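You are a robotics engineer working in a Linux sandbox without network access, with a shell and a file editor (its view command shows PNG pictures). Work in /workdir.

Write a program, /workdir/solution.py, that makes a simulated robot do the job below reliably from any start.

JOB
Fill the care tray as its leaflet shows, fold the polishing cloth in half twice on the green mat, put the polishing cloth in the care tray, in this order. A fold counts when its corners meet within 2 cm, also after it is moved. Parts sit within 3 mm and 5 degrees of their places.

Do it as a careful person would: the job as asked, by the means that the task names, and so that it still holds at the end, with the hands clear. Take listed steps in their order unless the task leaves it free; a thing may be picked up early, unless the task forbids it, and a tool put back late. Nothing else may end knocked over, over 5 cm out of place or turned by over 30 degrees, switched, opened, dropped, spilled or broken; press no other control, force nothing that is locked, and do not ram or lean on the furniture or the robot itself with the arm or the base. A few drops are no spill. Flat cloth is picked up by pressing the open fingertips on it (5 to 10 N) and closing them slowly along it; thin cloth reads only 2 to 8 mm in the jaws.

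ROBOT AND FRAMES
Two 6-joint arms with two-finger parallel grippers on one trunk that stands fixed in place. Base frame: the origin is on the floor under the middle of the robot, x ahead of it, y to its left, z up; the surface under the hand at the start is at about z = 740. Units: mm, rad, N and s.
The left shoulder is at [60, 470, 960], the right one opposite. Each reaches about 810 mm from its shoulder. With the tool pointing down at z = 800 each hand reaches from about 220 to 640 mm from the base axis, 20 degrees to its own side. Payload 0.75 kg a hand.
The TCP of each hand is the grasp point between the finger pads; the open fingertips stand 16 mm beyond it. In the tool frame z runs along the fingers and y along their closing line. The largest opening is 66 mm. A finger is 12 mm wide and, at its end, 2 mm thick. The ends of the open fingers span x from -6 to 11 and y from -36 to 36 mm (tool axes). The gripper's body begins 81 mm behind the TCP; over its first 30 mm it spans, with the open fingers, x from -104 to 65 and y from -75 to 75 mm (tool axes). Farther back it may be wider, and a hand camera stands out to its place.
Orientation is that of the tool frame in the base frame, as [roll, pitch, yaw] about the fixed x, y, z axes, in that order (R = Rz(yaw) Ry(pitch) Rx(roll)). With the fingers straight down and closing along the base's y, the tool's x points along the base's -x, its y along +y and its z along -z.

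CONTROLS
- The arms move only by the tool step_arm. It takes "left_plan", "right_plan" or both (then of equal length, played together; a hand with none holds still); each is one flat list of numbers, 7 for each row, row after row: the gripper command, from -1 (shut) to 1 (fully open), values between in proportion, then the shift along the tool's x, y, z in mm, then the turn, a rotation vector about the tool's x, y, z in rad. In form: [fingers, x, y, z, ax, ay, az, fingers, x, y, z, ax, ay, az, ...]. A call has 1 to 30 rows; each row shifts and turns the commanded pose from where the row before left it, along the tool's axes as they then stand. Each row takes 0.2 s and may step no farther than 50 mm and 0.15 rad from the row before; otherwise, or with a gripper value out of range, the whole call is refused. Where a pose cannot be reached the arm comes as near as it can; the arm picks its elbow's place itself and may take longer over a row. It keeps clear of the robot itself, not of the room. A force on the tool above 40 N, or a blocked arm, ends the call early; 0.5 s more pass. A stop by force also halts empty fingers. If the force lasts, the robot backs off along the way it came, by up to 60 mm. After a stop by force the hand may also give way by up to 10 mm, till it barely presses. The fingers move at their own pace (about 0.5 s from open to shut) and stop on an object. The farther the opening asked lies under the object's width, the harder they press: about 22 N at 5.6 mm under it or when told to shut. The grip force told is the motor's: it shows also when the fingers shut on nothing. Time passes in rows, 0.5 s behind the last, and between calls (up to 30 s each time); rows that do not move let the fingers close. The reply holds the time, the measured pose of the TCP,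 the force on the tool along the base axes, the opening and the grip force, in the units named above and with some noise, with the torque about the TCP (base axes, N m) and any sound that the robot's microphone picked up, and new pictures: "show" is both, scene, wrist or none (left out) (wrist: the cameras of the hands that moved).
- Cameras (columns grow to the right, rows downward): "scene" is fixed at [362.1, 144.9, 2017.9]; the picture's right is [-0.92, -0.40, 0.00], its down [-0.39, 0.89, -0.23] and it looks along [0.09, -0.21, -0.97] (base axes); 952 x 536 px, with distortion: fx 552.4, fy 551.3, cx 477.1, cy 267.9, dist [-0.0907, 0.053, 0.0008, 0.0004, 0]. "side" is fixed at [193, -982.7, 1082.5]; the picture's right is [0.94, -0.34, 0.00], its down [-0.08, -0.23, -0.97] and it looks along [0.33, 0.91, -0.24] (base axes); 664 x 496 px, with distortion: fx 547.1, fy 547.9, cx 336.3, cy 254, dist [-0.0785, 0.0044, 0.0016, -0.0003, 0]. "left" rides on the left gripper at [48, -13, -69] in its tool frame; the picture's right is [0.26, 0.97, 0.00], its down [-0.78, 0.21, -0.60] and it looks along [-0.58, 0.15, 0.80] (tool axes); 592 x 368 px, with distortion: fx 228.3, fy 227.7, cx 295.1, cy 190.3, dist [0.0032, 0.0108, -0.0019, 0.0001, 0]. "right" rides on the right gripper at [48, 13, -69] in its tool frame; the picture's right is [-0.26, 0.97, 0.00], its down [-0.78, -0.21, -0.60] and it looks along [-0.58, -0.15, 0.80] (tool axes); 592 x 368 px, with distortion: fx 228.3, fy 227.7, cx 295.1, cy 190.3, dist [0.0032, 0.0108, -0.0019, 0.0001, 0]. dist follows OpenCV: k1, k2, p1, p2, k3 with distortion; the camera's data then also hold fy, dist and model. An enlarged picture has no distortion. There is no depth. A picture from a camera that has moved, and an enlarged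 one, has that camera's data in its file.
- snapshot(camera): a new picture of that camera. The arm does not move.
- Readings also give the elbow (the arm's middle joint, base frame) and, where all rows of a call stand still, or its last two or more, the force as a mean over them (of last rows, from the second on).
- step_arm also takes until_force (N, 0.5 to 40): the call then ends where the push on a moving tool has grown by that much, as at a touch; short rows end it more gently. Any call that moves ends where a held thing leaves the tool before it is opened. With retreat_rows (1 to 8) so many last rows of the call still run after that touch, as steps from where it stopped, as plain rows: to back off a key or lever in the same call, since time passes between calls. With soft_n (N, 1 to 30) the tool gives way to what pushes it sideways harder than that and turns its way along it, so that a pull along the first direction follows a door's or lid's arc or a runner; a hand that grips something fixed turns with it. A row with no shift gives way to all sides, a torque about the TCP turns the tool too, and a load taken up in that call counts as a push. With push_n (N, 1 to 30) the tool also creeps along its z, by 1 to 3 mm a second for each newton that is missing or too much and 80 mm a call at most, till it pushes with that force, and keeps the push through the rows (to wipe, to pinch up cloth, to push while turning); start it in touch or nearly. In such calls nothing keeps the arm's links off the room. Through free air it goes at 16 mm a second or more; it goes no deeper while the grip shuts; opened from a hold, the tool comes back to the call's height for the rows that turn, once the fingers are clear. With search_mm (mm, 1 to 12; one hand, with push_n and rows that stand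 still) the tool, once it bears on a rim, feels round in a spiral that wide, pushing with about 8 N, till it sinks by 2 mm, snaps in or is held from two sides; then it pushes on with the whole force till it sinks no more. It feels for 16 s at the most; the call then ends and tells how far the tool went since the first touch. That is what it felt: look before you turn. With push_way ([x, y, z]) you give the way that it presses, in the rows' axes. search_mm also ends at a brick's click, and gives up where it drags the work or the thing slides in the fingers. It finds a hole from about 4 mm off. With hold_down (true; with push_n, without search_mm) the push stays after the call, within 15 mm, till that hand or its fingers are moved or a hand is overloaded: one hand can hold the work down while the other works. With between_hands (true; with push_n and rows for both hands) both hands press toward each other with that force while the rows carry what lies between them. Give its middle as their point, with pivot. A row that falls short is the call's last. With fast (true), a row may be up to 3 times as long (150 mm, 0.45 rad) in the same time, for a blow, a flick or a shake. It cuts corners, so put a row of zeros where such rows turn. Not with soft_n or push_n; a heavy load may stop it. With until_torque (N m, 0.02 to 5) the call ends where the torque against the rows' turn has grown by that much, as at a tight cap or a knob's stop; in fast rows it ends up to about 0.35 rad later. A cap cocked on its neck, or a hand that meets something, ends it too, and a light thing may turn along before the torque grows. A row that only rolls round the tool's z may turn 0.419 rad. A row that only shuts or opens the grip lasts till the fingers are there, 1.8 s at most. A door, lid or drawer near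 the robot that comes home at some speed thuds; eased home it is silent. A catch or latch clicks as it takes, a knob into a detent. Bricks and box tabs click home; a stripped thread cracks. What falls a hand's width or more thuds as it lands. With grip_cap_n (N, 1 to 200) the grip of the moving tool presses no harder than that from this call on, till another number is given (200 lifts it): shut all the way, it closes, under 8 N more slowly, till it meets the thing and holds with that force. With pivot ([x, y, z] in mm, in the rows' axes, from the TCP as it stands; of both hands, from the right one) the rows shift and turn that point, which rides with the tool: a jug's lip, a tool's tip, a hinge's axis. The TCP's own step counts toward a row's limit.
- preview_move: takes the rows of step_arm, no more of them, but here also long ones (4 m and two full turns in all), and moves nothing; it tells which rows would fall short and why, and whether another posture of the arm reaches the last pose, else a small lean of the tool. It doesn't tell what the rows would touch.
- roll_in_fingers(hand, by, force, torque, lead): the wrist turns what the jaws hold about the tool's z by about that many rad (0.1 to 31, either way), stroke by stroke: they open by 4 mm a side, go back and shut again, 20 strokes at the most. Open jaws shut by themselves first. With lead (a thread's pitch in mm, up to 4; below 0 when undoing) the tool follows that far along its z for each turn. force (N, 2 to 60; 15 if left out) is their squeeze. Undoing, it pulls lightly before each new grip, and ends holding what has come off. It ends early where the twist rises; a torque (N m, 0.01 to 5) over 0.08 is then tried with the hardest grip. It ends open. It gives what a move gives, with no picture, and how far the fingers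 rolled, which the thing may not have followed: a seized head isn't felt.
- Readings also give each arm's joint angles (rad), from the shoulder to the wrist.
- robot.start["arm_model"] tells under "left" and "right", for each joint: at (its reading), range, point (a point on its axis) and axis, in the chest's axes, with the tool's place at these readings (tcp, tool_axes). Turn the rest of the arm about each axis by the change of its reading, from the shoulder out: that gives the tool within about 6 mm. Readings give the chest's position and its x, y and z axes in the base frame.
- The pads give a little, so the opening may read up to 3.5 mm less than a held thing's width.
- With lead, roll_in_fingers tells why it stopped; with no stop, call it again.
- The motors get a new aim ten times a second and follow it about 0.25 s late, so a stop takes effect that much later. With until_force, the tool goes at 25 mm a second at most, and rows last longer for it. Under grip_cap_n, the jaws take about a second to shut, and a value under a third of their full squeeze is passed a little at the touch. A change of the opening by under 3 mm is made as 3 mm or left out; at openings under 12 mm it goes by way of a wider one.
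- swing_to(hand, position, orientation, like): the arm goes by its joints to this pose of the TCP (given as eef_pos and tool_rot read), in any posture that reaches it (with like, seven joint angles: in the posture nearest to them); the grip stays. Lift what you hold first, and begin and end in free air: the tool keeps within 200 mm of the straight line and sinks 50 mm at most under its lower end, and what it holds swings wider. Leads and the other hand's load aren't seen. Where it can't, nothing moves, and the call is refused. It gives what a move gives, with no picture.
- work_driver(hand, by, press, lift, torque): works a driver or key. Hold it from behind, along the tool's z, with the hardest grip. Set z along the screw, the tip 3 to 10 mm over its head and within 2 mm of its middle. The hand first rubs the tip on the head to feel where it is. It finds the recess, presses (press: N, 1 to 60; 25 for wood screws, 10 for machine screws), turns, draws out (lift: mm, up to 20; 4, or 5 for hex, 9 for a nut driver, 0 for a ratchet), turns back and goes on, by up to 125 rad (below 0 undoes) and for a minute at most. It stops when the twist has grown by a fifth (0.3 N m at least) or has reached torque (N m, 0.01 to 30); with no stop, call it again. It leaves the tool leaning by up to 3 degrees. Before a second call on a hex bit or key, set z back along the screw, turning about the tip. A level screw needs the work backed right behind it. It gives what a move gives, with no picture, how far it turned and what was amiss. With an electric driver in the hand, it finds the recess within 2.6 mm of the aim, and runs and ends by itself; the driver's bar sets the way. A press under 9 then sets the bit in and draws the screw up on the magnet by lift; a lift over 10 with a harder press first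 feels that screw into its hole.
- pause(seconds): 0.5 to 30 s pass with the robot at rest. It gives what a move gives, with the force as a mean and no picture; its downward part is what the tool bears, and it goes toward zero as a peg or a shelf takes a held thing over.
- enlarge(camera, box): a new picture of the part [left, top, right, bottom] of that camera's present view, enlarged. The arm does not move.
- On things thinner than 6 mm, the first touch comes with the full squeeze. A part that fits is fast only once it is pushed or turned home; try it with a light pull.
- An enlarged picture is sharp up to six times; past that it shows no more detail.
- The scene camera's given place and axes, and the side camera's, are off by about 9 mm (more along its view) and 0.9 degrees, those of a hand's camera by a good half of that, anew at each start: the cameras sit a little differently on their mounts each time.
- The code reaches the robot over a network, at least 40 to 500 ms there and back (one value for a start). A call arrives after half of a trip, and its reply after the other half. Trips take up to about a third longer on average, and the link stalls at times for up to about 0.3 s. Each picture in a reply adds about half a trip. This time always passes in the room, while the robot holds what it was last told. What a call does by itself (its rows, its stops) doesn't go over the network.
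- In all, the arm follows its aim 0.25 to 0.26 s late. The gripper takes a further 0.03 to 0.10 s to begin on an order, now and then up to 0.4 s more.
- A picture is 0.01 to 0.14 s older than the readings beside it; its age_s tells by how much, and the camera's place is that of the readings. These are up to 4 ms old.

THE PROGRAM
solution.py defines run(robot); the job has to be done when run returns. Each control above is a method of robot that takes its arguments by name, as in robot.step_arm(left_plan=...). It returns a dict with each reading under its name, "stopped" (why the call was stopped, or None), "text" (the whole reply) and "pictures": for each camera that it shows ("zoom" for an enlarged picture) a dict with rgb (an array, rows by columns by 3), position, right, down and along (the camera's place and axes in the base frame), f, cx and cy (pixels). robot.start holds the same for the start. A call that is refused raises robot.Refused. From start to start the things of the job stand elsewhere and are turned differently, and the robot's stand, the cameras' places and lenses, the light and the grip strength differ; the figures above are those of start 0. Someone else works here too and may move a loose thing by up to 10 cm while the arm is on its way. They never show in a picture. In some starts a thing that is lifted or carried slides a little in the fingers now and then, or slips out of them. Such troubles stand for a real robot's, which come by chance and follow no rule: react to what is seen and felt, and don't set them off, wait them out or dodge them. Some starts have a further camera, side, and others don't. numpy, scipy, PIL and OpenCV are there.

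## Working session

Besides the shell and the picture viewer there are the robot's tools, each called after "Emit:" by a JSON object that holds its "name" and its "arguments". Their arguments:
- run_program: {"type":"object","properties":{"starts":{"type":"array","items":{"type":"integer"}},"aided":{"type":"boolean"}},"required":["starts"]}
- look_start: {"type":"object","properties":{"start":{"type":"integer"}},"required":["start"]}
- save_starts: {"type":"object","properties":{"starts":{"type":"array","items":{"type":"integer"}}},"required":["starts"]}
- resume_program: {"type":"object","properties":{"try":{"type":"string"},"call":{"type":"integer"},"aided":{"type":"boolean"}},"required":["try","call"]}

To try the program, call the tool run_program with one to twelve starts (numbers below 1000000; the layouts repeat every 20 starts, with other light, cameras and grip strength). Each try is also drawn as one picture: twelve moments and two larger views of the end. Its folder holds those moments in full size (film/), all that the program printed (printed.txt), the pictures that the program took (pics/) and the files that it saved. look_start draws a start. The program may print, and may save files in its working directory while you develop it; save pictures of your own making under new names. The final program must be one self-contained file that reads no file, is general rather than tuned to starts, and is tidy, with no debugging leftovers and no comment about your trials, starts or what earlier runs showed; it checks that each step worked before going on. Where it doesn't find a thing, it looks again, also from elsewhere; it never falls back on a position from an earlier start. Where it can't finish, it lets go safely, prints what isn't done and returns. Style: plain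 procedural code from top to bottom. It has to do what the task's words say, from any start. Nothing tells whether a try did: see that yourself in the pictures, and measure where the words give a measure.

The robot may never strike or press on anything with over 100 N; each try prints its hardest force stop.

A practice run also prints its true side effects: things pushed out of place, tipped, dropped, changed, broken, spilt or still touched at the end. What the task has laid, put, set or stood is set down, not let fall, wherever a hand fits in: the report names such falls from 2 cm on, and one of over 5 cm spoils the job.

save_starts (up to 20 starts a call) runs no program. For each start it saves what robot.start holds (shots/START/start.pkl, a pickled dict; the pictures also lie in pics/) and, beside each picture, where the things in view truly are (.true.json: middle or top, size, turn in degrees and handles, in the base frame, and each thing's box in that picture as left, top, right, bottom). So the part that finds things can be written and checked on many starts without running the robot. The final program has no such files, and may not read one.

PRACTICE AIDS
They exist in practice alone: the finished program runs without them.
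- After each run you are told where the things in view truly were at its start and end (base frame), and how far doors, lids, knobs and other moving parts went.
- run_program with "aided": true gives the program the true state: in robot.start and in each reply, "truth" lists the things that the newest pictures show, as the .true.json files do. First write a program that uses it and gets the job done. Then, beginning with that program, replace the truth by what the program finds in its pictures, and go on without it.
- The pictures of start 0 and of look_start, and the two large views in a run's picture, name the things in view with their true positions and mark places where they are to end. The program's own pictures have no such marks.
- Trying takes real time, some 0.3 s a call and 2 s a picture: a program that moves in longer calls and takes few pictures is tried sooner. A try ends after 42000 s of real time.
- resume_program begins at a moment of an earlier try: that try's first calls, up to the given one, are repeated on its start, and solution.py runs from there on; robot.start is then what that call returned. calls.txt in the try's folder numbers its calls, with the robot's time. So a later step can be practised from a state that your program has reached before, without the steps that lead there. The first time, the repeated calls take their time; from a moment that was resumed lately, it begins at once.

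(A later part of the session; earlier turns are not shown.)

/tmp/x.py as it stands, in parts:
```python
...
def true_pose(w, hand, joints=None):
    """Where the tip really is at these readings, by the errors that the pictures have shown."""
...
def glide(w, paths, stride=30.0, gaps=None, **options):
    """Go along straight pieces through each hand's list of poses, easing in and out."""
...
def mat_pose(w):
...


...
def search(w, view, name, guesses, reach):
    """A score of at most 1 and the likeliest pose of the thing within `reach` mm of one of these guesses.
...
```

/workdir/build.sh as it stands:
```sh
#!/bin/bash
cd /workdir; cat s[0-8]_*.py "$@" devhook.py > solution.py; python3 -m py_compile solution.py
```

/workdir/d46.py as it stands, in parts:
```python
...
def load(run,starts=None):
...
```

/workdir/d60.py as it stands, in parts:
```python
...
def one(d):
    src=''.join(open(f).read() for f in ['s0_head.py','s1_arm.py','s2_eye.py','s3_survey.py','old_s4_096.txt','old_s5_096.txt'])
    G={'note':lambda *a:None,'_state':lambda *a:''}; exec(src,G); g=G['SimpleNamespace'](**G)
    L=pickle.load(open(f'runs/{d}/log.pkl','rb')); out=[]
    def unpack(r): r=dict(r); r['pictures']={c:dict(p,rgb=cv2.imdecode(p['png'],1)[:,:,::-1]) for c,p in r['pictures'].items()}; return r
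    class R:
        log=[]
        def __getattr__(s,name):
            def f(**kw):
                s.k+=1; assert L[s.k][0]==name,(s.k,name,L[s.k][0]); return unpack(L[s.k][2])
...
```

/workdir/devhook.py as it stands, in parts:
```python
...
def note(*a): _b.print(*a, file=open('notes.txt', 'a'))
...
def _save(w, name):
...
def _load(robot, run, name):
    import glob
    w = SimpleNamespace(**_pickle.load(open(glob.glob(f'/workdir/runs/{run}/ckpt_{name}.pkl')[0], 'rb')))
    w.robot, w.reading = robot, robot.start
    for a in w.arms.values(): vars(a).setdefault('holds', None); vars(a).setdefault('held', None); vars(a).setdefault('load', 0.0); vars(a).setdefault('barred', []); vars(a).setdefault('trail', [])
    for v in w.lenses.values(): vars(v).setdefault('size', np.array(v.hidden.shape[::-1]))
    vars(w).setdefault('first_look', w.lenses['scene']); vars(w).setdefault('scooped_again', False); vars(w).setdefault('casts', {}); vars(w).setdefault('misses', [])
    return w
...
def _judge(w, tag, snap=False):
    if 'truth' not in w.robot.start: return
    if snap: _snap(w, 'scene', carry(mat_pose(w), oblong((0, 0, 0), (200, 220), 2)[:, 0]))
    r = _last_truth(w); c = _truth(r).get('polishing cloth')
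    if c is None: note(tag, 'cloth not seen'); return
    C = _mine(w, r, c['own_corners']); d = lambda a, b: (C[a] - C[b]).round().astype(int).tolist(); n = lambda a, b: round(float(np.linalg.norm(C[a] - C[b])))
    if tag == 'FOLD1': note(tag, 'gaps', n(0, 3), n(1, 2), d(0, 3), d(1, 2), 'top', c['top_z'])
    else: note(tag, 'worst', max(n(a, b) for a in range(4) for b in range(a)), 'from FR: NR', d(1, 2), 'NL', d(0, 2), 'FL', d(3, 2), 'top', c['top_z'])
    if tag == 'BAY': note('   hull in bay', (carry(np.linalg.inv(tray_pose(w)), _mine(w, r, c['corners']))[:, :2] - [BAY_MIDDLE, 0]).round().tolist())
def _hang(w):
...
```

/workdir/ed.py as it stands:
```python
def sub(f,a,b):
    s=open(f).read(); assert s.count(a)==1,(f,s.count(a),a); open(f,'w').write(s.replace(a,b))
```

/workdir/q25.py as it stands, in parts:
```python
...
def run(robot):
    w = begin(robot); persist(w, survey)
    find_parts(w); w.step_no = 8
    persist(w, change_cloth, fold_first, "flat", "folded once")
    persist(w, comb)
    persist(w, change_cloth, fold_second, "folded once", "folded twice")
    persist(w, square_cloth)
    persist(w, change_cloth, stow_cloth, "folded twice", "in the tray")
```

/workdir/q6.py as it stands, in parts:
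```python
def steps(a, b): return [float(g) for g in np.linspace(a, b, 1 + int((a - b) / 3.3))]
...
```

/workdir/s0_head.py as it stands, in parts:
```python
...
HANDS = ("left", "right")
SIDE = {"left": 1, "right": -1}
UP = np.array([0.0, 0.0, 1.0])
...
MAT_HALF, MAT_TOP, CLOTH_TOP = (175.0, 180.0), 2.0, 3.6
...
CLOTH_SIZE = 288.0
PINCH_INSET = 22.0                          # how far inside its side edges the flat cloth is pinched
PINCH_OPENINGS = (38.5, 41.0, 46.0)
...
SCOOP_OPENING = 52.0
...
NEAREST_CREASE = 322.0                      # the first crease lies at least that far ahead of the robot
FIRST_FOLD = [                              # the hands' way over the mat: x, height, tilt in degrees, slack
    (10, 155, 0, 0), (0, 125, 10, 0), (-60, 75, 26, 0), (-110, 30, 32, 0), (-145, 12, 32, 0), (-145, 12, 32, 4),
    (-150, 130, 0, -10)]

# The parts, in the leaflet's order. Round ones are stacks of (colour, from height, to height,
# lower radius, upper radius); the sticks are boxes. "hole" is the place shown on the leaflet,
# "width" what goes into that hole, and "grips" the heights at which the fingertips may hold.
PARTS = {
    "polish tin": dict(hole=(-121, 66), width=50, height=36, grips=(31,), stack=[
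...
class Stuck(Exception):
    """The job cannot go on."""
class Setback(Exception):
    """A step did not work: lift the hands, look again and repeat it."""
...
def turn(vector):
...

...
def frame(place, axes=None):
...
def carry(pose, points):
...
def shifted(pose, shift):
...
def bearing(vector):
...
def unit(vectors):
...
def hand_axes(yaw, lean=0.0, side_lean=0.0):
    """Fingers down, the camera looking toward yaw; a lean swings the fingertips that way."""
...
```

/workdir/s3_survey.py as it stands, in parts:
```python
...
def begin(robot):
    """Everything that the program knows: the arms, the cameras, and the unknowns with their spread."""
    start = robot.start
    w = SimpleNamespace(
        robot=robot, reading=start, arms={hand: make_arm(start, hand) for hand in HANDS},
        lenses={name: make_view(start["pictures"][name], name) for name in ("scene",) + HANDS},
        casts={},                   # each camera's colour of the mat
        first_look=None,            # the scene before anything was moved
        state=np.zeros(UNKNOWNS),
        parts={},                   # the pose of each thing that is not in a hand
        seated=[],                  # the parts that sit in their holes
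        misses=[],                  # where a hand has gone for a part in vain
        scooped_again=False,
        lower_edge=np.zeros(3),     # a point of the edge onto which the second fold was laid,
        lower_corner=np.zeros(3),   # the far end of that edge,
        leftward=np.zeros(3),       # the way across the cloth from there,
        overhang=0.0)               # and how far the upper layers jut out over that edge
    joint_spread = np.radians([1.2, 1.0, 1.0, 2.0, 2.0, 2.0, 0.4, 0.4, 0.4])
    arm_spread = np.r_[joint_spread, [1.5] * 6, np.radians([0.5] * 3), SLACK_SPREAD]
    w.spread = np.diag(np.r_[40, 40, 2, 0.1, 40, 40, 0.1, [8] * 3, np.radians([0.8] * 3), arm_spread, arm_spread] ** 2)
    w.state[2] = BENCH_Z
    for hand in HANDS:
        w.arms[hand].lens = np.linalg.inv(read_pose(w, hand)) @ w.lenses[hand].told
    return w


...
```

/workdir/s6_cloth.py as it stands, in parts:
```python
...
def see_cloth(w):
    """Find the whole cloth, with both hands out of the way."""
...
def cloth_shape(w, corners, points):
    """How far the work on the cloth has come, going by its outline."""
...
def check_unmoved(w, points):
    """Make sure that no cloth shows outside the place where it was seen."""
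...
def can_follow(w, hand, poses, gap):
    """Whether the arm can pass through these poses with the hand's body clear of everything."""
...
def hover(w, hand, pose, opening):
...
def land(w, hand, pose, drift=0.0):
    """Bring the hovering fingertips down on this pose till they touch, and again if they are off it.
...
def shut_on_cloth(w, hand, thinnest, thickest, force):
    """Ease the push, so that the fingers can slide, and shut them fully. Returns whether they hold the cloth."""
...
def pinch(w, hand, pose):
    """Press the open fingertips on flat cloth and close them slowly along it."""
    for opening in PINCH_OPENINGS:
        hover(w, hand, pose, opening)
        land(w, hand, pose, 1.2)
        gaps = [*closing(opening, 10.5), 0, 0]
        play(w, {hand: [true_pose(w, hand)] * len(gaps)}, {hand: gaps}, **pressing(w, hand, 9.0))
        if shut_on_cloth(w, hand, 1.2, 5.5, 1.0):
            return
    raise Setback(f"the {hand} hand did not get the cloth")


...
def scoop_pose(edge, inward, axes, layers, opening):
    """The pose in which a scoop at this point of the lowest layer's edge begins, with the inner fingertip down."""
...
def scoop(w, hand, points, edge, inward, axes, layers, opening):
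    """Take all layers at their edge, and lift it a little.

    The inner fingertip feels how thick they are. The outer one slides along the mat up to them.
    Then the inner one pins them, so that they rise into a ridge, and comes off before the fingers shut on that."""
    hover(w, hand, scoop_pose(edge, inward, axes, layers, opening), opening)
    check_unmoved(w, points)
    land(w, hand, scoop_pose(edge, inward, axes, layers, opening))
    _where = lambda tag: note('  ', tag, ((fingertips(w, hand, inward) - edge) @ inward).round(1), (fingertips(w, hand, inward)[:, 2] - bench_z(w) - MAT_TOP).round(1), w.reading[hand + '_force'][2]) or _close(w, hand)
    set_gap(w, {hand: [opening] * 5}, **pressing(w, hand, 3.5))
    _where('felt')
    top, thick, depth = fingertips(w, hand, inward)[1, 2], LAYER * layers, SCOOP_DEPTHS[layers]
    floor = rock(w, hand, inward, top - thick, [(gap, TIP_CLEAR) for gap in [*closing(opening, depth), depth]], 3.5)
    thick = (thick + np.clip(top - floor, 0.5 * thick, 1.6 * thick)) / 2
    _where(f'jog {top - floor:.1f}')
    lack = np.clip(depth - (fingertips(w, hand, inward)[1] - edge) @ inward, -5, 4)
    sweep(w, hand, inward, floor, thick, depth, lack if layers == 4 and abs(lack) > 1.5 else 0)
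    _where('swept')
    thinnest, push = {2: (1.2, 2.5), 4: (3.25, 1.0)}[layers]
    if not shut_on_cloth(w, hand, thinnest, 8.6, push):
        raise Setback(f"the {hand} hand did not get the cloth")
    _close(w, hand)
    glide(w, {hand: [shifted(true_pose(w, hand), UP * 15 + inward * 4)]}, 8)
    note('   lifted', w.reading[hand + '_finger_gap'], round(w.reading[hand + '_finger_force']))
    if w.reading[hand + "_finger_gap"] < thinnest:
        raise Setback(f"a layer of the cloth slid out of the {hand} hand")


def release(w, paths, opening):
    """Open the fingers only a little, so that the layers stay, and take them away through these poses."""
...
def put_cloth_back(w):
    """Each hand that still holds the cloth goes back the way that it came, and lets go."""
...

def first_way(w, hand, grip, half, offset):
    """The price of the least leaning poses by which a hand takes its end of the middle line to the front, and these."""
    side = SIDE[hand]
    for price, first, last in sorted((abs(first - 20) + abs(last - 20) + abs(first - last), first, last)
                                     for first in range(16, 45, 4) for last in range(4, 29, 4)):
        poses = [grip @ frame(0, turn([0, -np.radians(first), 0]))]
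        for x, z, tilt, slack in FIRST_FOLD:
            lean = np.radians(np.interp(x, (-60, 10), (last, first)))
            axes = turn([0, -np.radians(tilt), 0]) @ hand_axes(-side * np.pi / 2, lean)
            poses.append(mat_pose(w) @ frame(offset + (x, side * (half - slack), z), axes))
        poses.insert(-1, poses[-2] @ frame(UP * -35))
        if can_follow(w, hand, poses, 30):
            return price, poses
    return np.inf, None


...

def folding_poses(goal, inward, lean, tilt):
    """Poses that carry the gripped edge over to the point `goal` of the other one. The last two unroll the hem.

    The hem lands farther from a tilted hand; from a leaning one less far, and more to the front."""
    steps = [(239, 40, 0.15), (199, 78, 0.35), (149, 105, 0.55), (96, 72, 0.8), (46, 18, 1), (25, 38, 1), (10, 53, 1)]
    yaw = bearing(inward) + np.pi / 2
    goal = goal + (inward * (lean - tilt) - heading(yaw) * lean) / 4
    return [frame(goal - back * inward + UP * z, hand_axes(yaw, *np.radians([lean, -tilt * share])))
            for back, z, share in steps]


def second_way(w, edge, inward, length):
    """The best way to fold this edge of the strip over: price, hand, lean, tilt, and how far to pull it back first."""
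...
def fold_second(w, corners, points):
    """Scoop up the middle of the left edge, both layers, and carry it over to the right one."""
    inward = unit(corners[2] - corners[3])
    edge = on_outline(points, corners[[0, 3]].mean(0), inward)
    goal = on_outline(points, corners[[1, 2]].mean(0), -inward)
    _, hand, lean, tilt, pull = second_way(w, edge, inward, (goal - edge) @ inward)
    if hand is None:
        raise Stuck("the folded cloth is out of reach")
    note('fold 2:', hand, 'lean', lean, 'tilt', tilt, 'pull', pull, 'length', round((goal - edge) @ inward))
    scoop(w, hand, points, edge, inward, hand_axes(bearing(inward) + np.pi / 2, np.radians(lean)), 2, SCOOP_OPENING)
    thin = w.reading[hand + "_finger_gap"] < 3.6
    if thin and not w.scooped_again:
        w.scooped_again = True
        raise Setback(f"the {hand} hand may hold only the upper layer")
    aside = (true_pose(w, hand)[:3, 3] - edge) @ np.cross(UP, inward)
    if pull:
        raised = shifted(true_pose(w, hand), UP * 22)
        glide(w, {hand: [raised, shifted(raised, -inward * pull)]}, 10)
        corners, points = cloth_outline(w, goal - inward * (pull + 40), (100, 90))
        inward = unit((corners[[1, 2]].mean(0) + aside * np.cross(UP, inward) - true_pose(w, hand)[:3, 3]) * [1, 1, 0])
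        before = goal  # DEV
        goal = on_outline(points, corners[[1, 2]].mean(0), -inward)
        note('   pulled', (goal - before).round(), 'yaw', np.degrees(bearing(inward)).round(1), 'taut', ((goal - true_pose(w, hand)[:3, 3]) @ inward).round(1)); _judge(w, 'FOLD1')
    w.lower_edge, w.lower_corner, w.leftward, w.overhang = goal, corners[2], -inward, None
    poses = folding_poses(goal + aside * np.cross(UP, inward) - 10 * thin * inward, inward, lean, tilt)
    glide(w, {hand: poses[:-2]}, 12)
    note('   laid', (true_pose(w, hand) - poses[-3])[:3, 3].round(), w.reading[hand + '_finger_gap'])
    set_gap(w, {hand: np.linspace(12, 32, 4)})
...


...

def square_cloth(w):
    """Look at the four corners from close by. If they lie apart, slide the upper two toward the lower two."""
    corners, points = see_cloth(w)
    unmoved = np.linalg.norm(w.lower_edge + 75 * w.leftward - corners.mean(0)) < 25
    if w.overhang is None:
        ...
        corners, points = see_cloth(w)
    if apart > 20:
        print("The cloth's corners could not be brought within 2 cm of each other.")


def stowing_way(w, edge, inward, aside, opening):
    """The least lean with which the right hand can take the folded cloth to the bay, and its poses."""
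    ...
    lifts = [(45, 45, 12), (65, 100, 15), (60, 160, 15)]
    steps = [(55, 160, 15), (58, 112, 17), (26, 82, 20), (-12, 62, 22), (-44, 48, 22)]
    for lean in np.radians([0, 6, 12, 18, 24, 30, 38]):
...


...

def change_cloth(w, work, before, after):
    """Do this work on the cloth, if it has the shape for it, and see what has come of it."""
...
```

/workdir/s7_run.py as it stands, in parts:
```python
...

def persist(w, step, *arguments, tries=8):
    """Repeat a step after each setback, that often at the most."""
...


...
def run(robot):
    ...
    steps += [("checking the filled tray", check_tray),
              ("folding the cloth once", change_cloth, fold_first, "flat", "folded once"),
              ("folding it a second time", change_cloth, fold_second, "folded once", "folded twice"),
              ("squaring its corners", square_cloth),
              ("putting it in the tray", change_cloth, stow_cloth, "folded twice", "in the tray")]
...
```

```bash
cd /workdir && cat > /tmp/e.py <<'EOF'
from ed import sub
f='s6_cloth.py'
s=open(f).read()
a=s.index('def first_way('); b=s.index('def folding_poses(')
s=s[:a]+'''def laying_way(w, hand, grip, steps, offset):
    """The price of the least leaning poses that take one side of the cloth through these steps, and the poses."""
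    side, half = SIDE[hand], CLOTH_SIZE / 2 - PINCH_INSET + 4.5
    for price, far, near in sorted((abs(far - 20) + abs(near - 20) + abs(far - near), far, near)
                                   for far in range(16, 45, 4) for near in range(4, 29, 4)):
        poses = [grip @ frame(0, turn([0, -np.radians(far), 0]))]
        for x, z, tilt, slack in steps:
            lean = np.radians(np.interp(x, (-60, 10), (near, far)))
            axes = turn([0, -np.radians(tilt), 0]) @ hand_axes(-side * np.pi / 2, lean)
            poses.append(mat_pose(w) @ frame(offset + (x, side * (half - slack), z), axes))
        poses.insert(-1, poses[-2] @ frame(UP * -35))
        if can_follow(w, hand, poses, 30):
            return price, poses
    return np.inf, None


def plan_laying(w, spots, steps):
    """Each hand's poses from its spot of the cloth's side edge on, placed so that later steps are within reach too."""
    across, leftward = unit(spots[0] - spots[1]), mat_pose(w)[:3, 1]
    grips = {hand: frame(spot - SIDE[hand] * PINCH_INSET * across, hand_axes(bearing(-SIDE[hand] * across)))
             for hand, spot in zip(HANDS, spots)}
    best = (np.inf, None)
    for shift in (10, 20, 0, -10, -20):
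        offset = np.array([max(-10, NEAREST_CREASE - w.state[0] - FIRST_FOLD[-2][0]), shift, 0])
        middle = carry(mat_pose(w), offset + (FIRST_FOLD[-2][0] + 56, 0, MAT_TOP))
        later = second_way(w, middle + leftward * CLOTH_SIZE / 2, -leftward, CLOTH_SIZE)[0]
        later += 2 * np.degrees(stowing_way(w, middle - leftward * CLOTH_SIZE / 2, leftward, 0, SCOOP_OPENING)[0])
        if later < best[0]:
            ways = {hand: laying_way(w, hand, grips[hand], steps, offset) for hand in HANDS}
            price = later + sum(price for price, _ in ways.values()) + abs(shift - 14) / 2
            note('   plan', offset, round(later, 1), [price for price, _ in ways.values()])
            best = min(best, (price, {hand: poses for hand, (_, poses) in ways.items()}), key=lambda plan: plan[0])
    if best[1] is None:
        raise Stuck("the cloth is out of reach")
    return best[1]


def lift_and_lay(w, points, spots, steps):
    """Pinch one layer at a spot of its left and of its right edge, and lay it down by these steps."""
    ways = plan_laying(w, spots, steps)
    for hand in HANDS:
        hover(w, hand, ways[hand][0], PINCH_OPENINGS[0])
    check_unmoved(w, points)
    for hand in HANDS:
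        pinch(w, hand, ways[hand][0])
    glide(w, {hand: [shifted(true_pose(w, hand), UP * 90), ways[hand][1]] for hand in HANDS}, 15)
    note('   hang', np.linalg.norm((true_pose(w, 'left') - true_pose(w, 'right'))[:3, 3]).round(1), [w.reading[h + k] for h in HANDS for k in ('_finger_gap', '_finger_force')])
    _hang(w)
    glide(w, {hand: ways[hand][1:6] for hand in HANDS}, 12)
    glide(w, {hand: ways[hand][6:7] for hand in HANDS})
    release(w, {hand: [true_pose(w, hand) @ frame(UP * -35), ways[hand][-1]] for hand in HANDS}, 22)


def fold_first(w, corners, points):
    """Pinch both ends of the middle line, lift till the halves hang together, and lay them down toward the robot."""
    lift_and_lay(w, points, (corners[[0, 1]] + corners[[3, 2]]) / 2, FIRST_FOLD)
    w.scooped = False


def unfold(w, corners, points):
    """Pinch the upper layer near its far corners, lift till the cloth hangs free, and lay it flat away from the robot."""
    print("Opening the cloth, to fold it again.")
    lift_and_lay(w, points, corners[[3, 2]] + 36 * unit(corners[[0, 1]] - corners[[3, 2]]), UNFOLDING)
    w.unfoldings += 1


'''+s[b:]
a=s.index('def change_cloth(')
s=s[:a]+'''def next_work(w, corners, shape):
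    """What to do with a cloth of this shape. A first fold is made anew if it is uneven or was scooped in vain."""
    if shape == "folded once":
        uneven = np.linalg.norm(corners[[0, 1]] - corners[[3, 2]], axis=1).min() < CLOTH_SIZE / 2 - 4.7
        return unfold if (uneven or w.scooped) and w.unfoldings < UNFOLDINGS else fold_second
    if shape not in ("flat", "folded twice"):
        raise Stuck(f"the cloth is {shape}")
    return fold_first if shape == "flat" else stow_cloth


def work_cloth(w, goal):
    """Take the cloth on step by step, each time going by its shape, till it is as wanted."""
    for _ in range(3 + 2 * UNFOLDINGS):
        corners, points = see_cloth(w)
        shape = cloth_shape(w, corners, points)
        _judge(w, {'folded once': 'FOLD1', 'folded twice': 'FOLD2', 'in the tray': 'BAY'}.get(shape, 'FLAT ' + shape))
        _stage(w, shape)
        if shape == goal:
            return
        try:
            next_work(w, corners, shape)(w, corners, points)
        finally:
            put_cloth_back(w)
    raise Setback(f"the cloth is not {goal} yet")
'''
open(f,'w').write(s)
sub(f,'''    scoop(w, hand, points, edge, inward, hand_axes(bearing(inward) + np.pi / 2, np.radians(lean)), 2, SCOOP_OPENING)
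    thin = w.reading[hand + "_finger_gap"] < 3.6
    if thin and not w.scooped_again:
        w.scooped_again = True
        raise''','''    last_chance = w.scooped
    scoop(w, hand, points, edge, inward, hand_axes(bearing(inward) + np.pi / 2, np.radians(lean)), 2, SCOOP_OPENING)
    thin = w.reading[hand + "_finger_gap"] < 3.6
    if thin and not last_chance:
        raise''')
sub(f,'''    land(w, hand, scoop_pose(edge, inward, axes, layers, opening))
''','''    land(w, hand, scoop_pose(edge, inward, axes, layers, opening))
    w.scooped = True
''')
sub(f,"if shut_on_cloth(w, hand, 1.2, 5.5, 1.0):","if shut_on_cloth(w, hand, 1.2, 3.8, 1.0):")
sub(f,"steps = [(55, 160, 15), (58, 112, 17), (26, 82, 20), (-12, 62, 22), (-44, 48, 22)]","steps = [(63, 160, 15), (66, 112, 17), (36, 82, 20), (-1, 62, 22), (-33, 48, 22)]")
sub('s0_head.py','''    (-150, 130, 0, -10)]
''','''    (-150, 130, 0, -10)]
UNFOLDING = [
    (-110, 200, 0, 0), (-160, 275, 0, 0), (-160, 245, 0, 0), (-30, 130, 10, 0), (98, 12, 20, 0), (98, 12, 20, 4),
    (70, 130, 10, -10)]
UNFOLDINGS = 3                              # how often the first fold may be made anew
''')
sub('s3_survey.py','''        scooped_again=False,
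''','''        scooped=False,              # whether the cloth's edge has been scooped since the first fold
        unfoldings=0,
''')
sub('s7_run.py','''              ("folding the cloth once", change_cloth, fold_first, "flat", "folded once"),
              ("folding it a second time", change_cloth, fold_second, "folded once", "folded twice"),
''','''              ("folding the cloth twice", work_cloth, "folded twice"),
''')
sub('s7_run.py','change_cloth, stow_cloth, "folded twice", "in the tray")','work_cloth, "in the tray")')
sub('devhook.py',"vars(w).setdefault('scooped_again', False);","vars(w).setdefault('scooped', False); vars(w).setdefault('unfoldings', 0);")
EOF
PYTHONPATH=. python3 /tmp/e.py; cat >> devhook.py <<'EOF'
def _stage(w, shape):
    if shape == 'folded once' and not w.scooped: _save(w, f'once{w.unfoldings}')
EOF
grep -h "shut" runs/{116,121,122}_start*/notes.txt -B4 | grep -A4 "land" >/dev/null; python3 - <<'EOF'
import glob,re,collections
c=collections.Counter()
for d in glob.glob('/workdir/runs/*_start*'):
    if d.split('/')[-1][:3]<'075': continue
    try: t=open(d+'/notes.txt').read(); t=t[t.index('plan ['):t.index('hang ')]
    except Exception: continue
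    c.update(re.findall(r'shut (\S+)',t))
print(sorted(c.items(),key=lambda x:float(x[0])))
EOF
cat q25.py | head -30
```

```text
[('1.8', 8), ('1.9', 27), ('2.0', 55), ('2.1', 37), ('2.2', 97), ('2.3', 29), ('2.4', 22), ('2.5', 10), ('2.6', 5)]

def drag2(w, hand, pose, shift):
    w.arms[hand].gap = 0.0
    travel(w, hand, shifted(pose, UP * 22))
    glide(w, {hand: [shifted(pose, UP * 14)]}, 4)
    glide(w, {hand: [pose]}, 3, until_force=3)
    first = true_pose(w, hand)
    goal, stroke = true_pose(w, hand)[:3, 3] + shift, shift + 4 * unit(shift) + 2 * mat_pose(w)[:3, 0]
    for _ in range(3):
        glide(w, {hand: [shifted(true_pose(w, hand), stroke)]}, 3, **pressing(w, hand, 2.0))
        note('   combed', hand, shift.round(), (true_pose(w, hand) - first)[:3, 3].round(1), 'z', round(first[2, 3] - pose[2, 3], 1))
        stroke = (goal - true_pose(w, hand)[:3, 3]) * [1, 1, 0]
        if stroke @ unit(shift) < 2.5:
            break
    glide(w, {hand: [shifted(true_pose(w, hand), UP * 30)]}, 8)
def comb(w):
    corners, points = see_cloth(w)
    C0 = _own(w)
    inward = unit(corners[2] - corners[3])
    edge = on_outline(points, corners[[0, 3]].mean(0), inward)
    goal = on_outline(points, corners[[1, 2]].mean(0), -inward)
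    _, hand, lean, tilt, pull = second_way(w, edge, inward, (goal - edge) @ inward)
    axes = hand_axes(bearing(inward) + np.pi / 2, np.radians(lean))
    def shot():
        w.arms[hand].gap = SCOOP_OPENING
        travel(w, hand, frame(edge + inward * 12 + UP * 25, axes))
        _peek(w, hand, edge, inward, look(w, hand, np.array([edge + (x, y, 0) for x in (-50, 60) for y in (-50, 20)])))
    shot()
    drag2(w, hand, frame(edge + inward * 22, axes), inward * 6)
    shot()
```

```bash
cd /workdir && cat > /tmp/e.py <<'EOF'
from ed import sub
f='s6_cloth.py'
s=open(f).read()
a=s.index('def next_work(')
s=s[:a]+'''def next_work(w, corners, shape):
    """What to do with a cloth of this shape. A first fold is made anew if it is uneven or was scooped in vain."""
    if shape == "flat":
        return fold_first
    if shape == "folded once":
        uneven = np.linalg.norm(corners[[0, 1]] - corners[[3, 2]], axis=1).min() < CLOTH_SIZE / 2 - 4.7
        return unfold if (uneven or w.scooped) and w.unfoldings < UNFOLDINGS else fold_second
    if shape == "folded twice":
        return stow_cloth if w.squared else square_cloth
    raise Stuck(f"the cloth is {shape}")


def fold_and_stow(w):
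    """Take the cloth on step by step, each time going by how it lies, till it is in the tray."""
    for _ in range(8 + 2 * UNFOLDINGS):
        corners, points = see_cloth(w)
        shape = cloth_shape(w, corners, points)
        _stage(w, shape)
        if shape == "in the tray":
            return
        try:
            next_work(w, corners, shape)(w, corners, points)
        finally:
            put_cloth_back(w)
    raise Stuck(f"the cloth is still {shape}")
'''
open(f,'w').write(s)
sub(f,'''def square_cloth(w):
    """Look at the four corners from close by. If they lie apart, slide the upper two toward the lower two."""
    corners, points = see_cloth(w)
''','''def square_cloth(w, corners, points):
    """Look at the four corners from close by. If they lie apart, slide the upper two toward the lower two."""
''')
sub(f,'''    if apart > 20:
''','''    w.squared = True
    if apart > 20:
''')
sub(f,"    w.scooped = False\n\n\ndef unfold","    w.scooped = False\n\n\ndef unfold")
sub(f,"w.lower_edge, w.lower_corner, w.leftward, w.overhang = goal, corners[2], -inward, None","w.lower_edge, w.lower_corner, w.leftward, w.overhang, w.squared = goal, corners[2], -inward, None, False")
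sub(f,'''    """Pinch the upper layer near its far corners, lift till the cloth hangs free, and lay it flat away from the robot."""
    print("Opening the cloth, to fold it again.")
    lift_and_lay(w, points, corners[[3, 2]] + 36 * unit(corners[[0, 1]] - corners[[3, 2]]), UNFOLDING)
    w.unfoldings += 1
''','''    """Pinch the upper layer near its far corners, lift till the cloth hangs free, and lay it out flat."""
    print("Opening the cloth, to fold it again.")
    w.unfoldings += 1
    lift_and_lay(w, points, corners[[3, 2]] + 36 * unit(corners[[0, 1]] - corners[[3, 2]]), UNFOLDING)
''')
sub(f,'''        raise Stuck("the cloth is out of reach")''','''        raise Setback("the cloth is out of reach")''')
sub('s3_survey.py',"        unfoldings=0,\n","        unfoldings=0,\n        squared=False,\n")
sub('s7_run.py','''              ("folding the cloth twice", work_cloth, "folded twice"),
              ("squaring its corners", square_cloth),
              ("putting it in the tray", work_cloth, "in the tray")]''','''              ("folding the cloth and putting it in the tray", fold_and_stow)]''')
sub('s7_run.py',"tries=8)","tries=10)")
s=open('devhook.py').read(); s=s[:s.index('def _stage(')]+'''def _stage(w, shape):
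    if not (shape == 'folded twice' and w.squared): _judge(w, {'folded once': 'FOLD1', 'folded twice': 'FOLD2', 'in the tray': 'BAY'}.get(shape, 'SHAPE ' + shape))
    _save(w, shape.split()[-1] + str(w.unfoldings) + 's' * w.scooped + 'q' * w.squared)
'''
s=s.replace("vars(w).setdefault('unfoldings', 0);","vars(w).setdefault('unfoldings', 0); vars(w).setdefault('squared', False);")
s=s.replace("    if tag == 'FOLD1': note(","    if tag.startswith('SHAPE'): note(tag, C.round().astype(int).tolist(), 'top', c['top_z'], c['lies_open'])\n    elif tag == 'FOLD1': note(")
open('devhook.py','w').write(s)
EOF
PYTHONPATH=. python3 /tmp/e.py; cat > d110.py <<'EOF'
import sys,pickle,glob,re,numpy as np,types,time
np.set_printoptions(precision=1,suppress=True,linewidth=170)
N=[]
src=''.join(open(f).read() for f in sorted(glob.glob('s[0-8]_*.py'))); G={'note':lambda *a:N.append(a)}; exec(src,G); g=types.SimpleNamespace(**G)
for d in sorted(glob.glob('runs/122_start*'))[:10]:
    t=open(d+'/notes.txt').read()
    w=types.SimpleNamespace(**pickle.load(open(f'{d}/ckpt_step10.pkl','rb'))); L=pickle.load(open(d+'/log.pkl','rb'))
    w.reading=next(r for n,kw,r in L[w.calls0::-1] if 'left_eef_pos' in r)
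    C=np.array(eval(re.search(r'cloth (\[\[.*\]\]) area \d+\nFOLD1',t)[1]),float); C=g.carry(g.mat_pose(w),np.c_[C,[3.6]*4])
    N.clear(); t0=time.time()
    try: g.plan_laying(w,C[[3,2]]+36*g.unit(C[[0,1]]-C[[3,2]]),g.UNFOLDING); ok='ok'
    except g.Setback: ok='NO'
    print(d[-3:],w.state[:2].round(),ok,round(time.time()-t0,1),[(int(n[1][1]),n[3]) for n in N])
EOF
python3 d110.py
```

```text
580 [ 518. -117.] ok 4.0 [(10, [24, 0]), (20, [24, 0]), (0, [inf, 0]), (-10, [inf, 0]), (-20, [inf, 0])]
581 [472. -65.] ok 1.7 [(10, [0, 0]), (20, [0, 0])]
582 [471. -14.] ok 1.0 [(10, [0, 0]), (20, [0, 0])]
583 [466.  36.] ok 0.5 [(10, [0, 0]), (20, [0, 0])]
585 [423. -11.] ok 1.1 [(10, [0, 0]), (20, [0, 0])]
587 [425.  35.] ok 0.7 [(10, [0, 0]), (20, [0, 0])]
588 [474.  86.] ok 0.4 [(10, [0, 0]), (20, [0, 0])]
590 [474.  33.] ok 0.6 [(10, [0, 0]), (20, [0, 0])]
593 [524. -14.] ok 1.4 [(10, [0, 0]), (20, [0, 0])]
595 [522.  35.] ok 0.8 [(10, [0, 0]), (20, [0, 0])]
```

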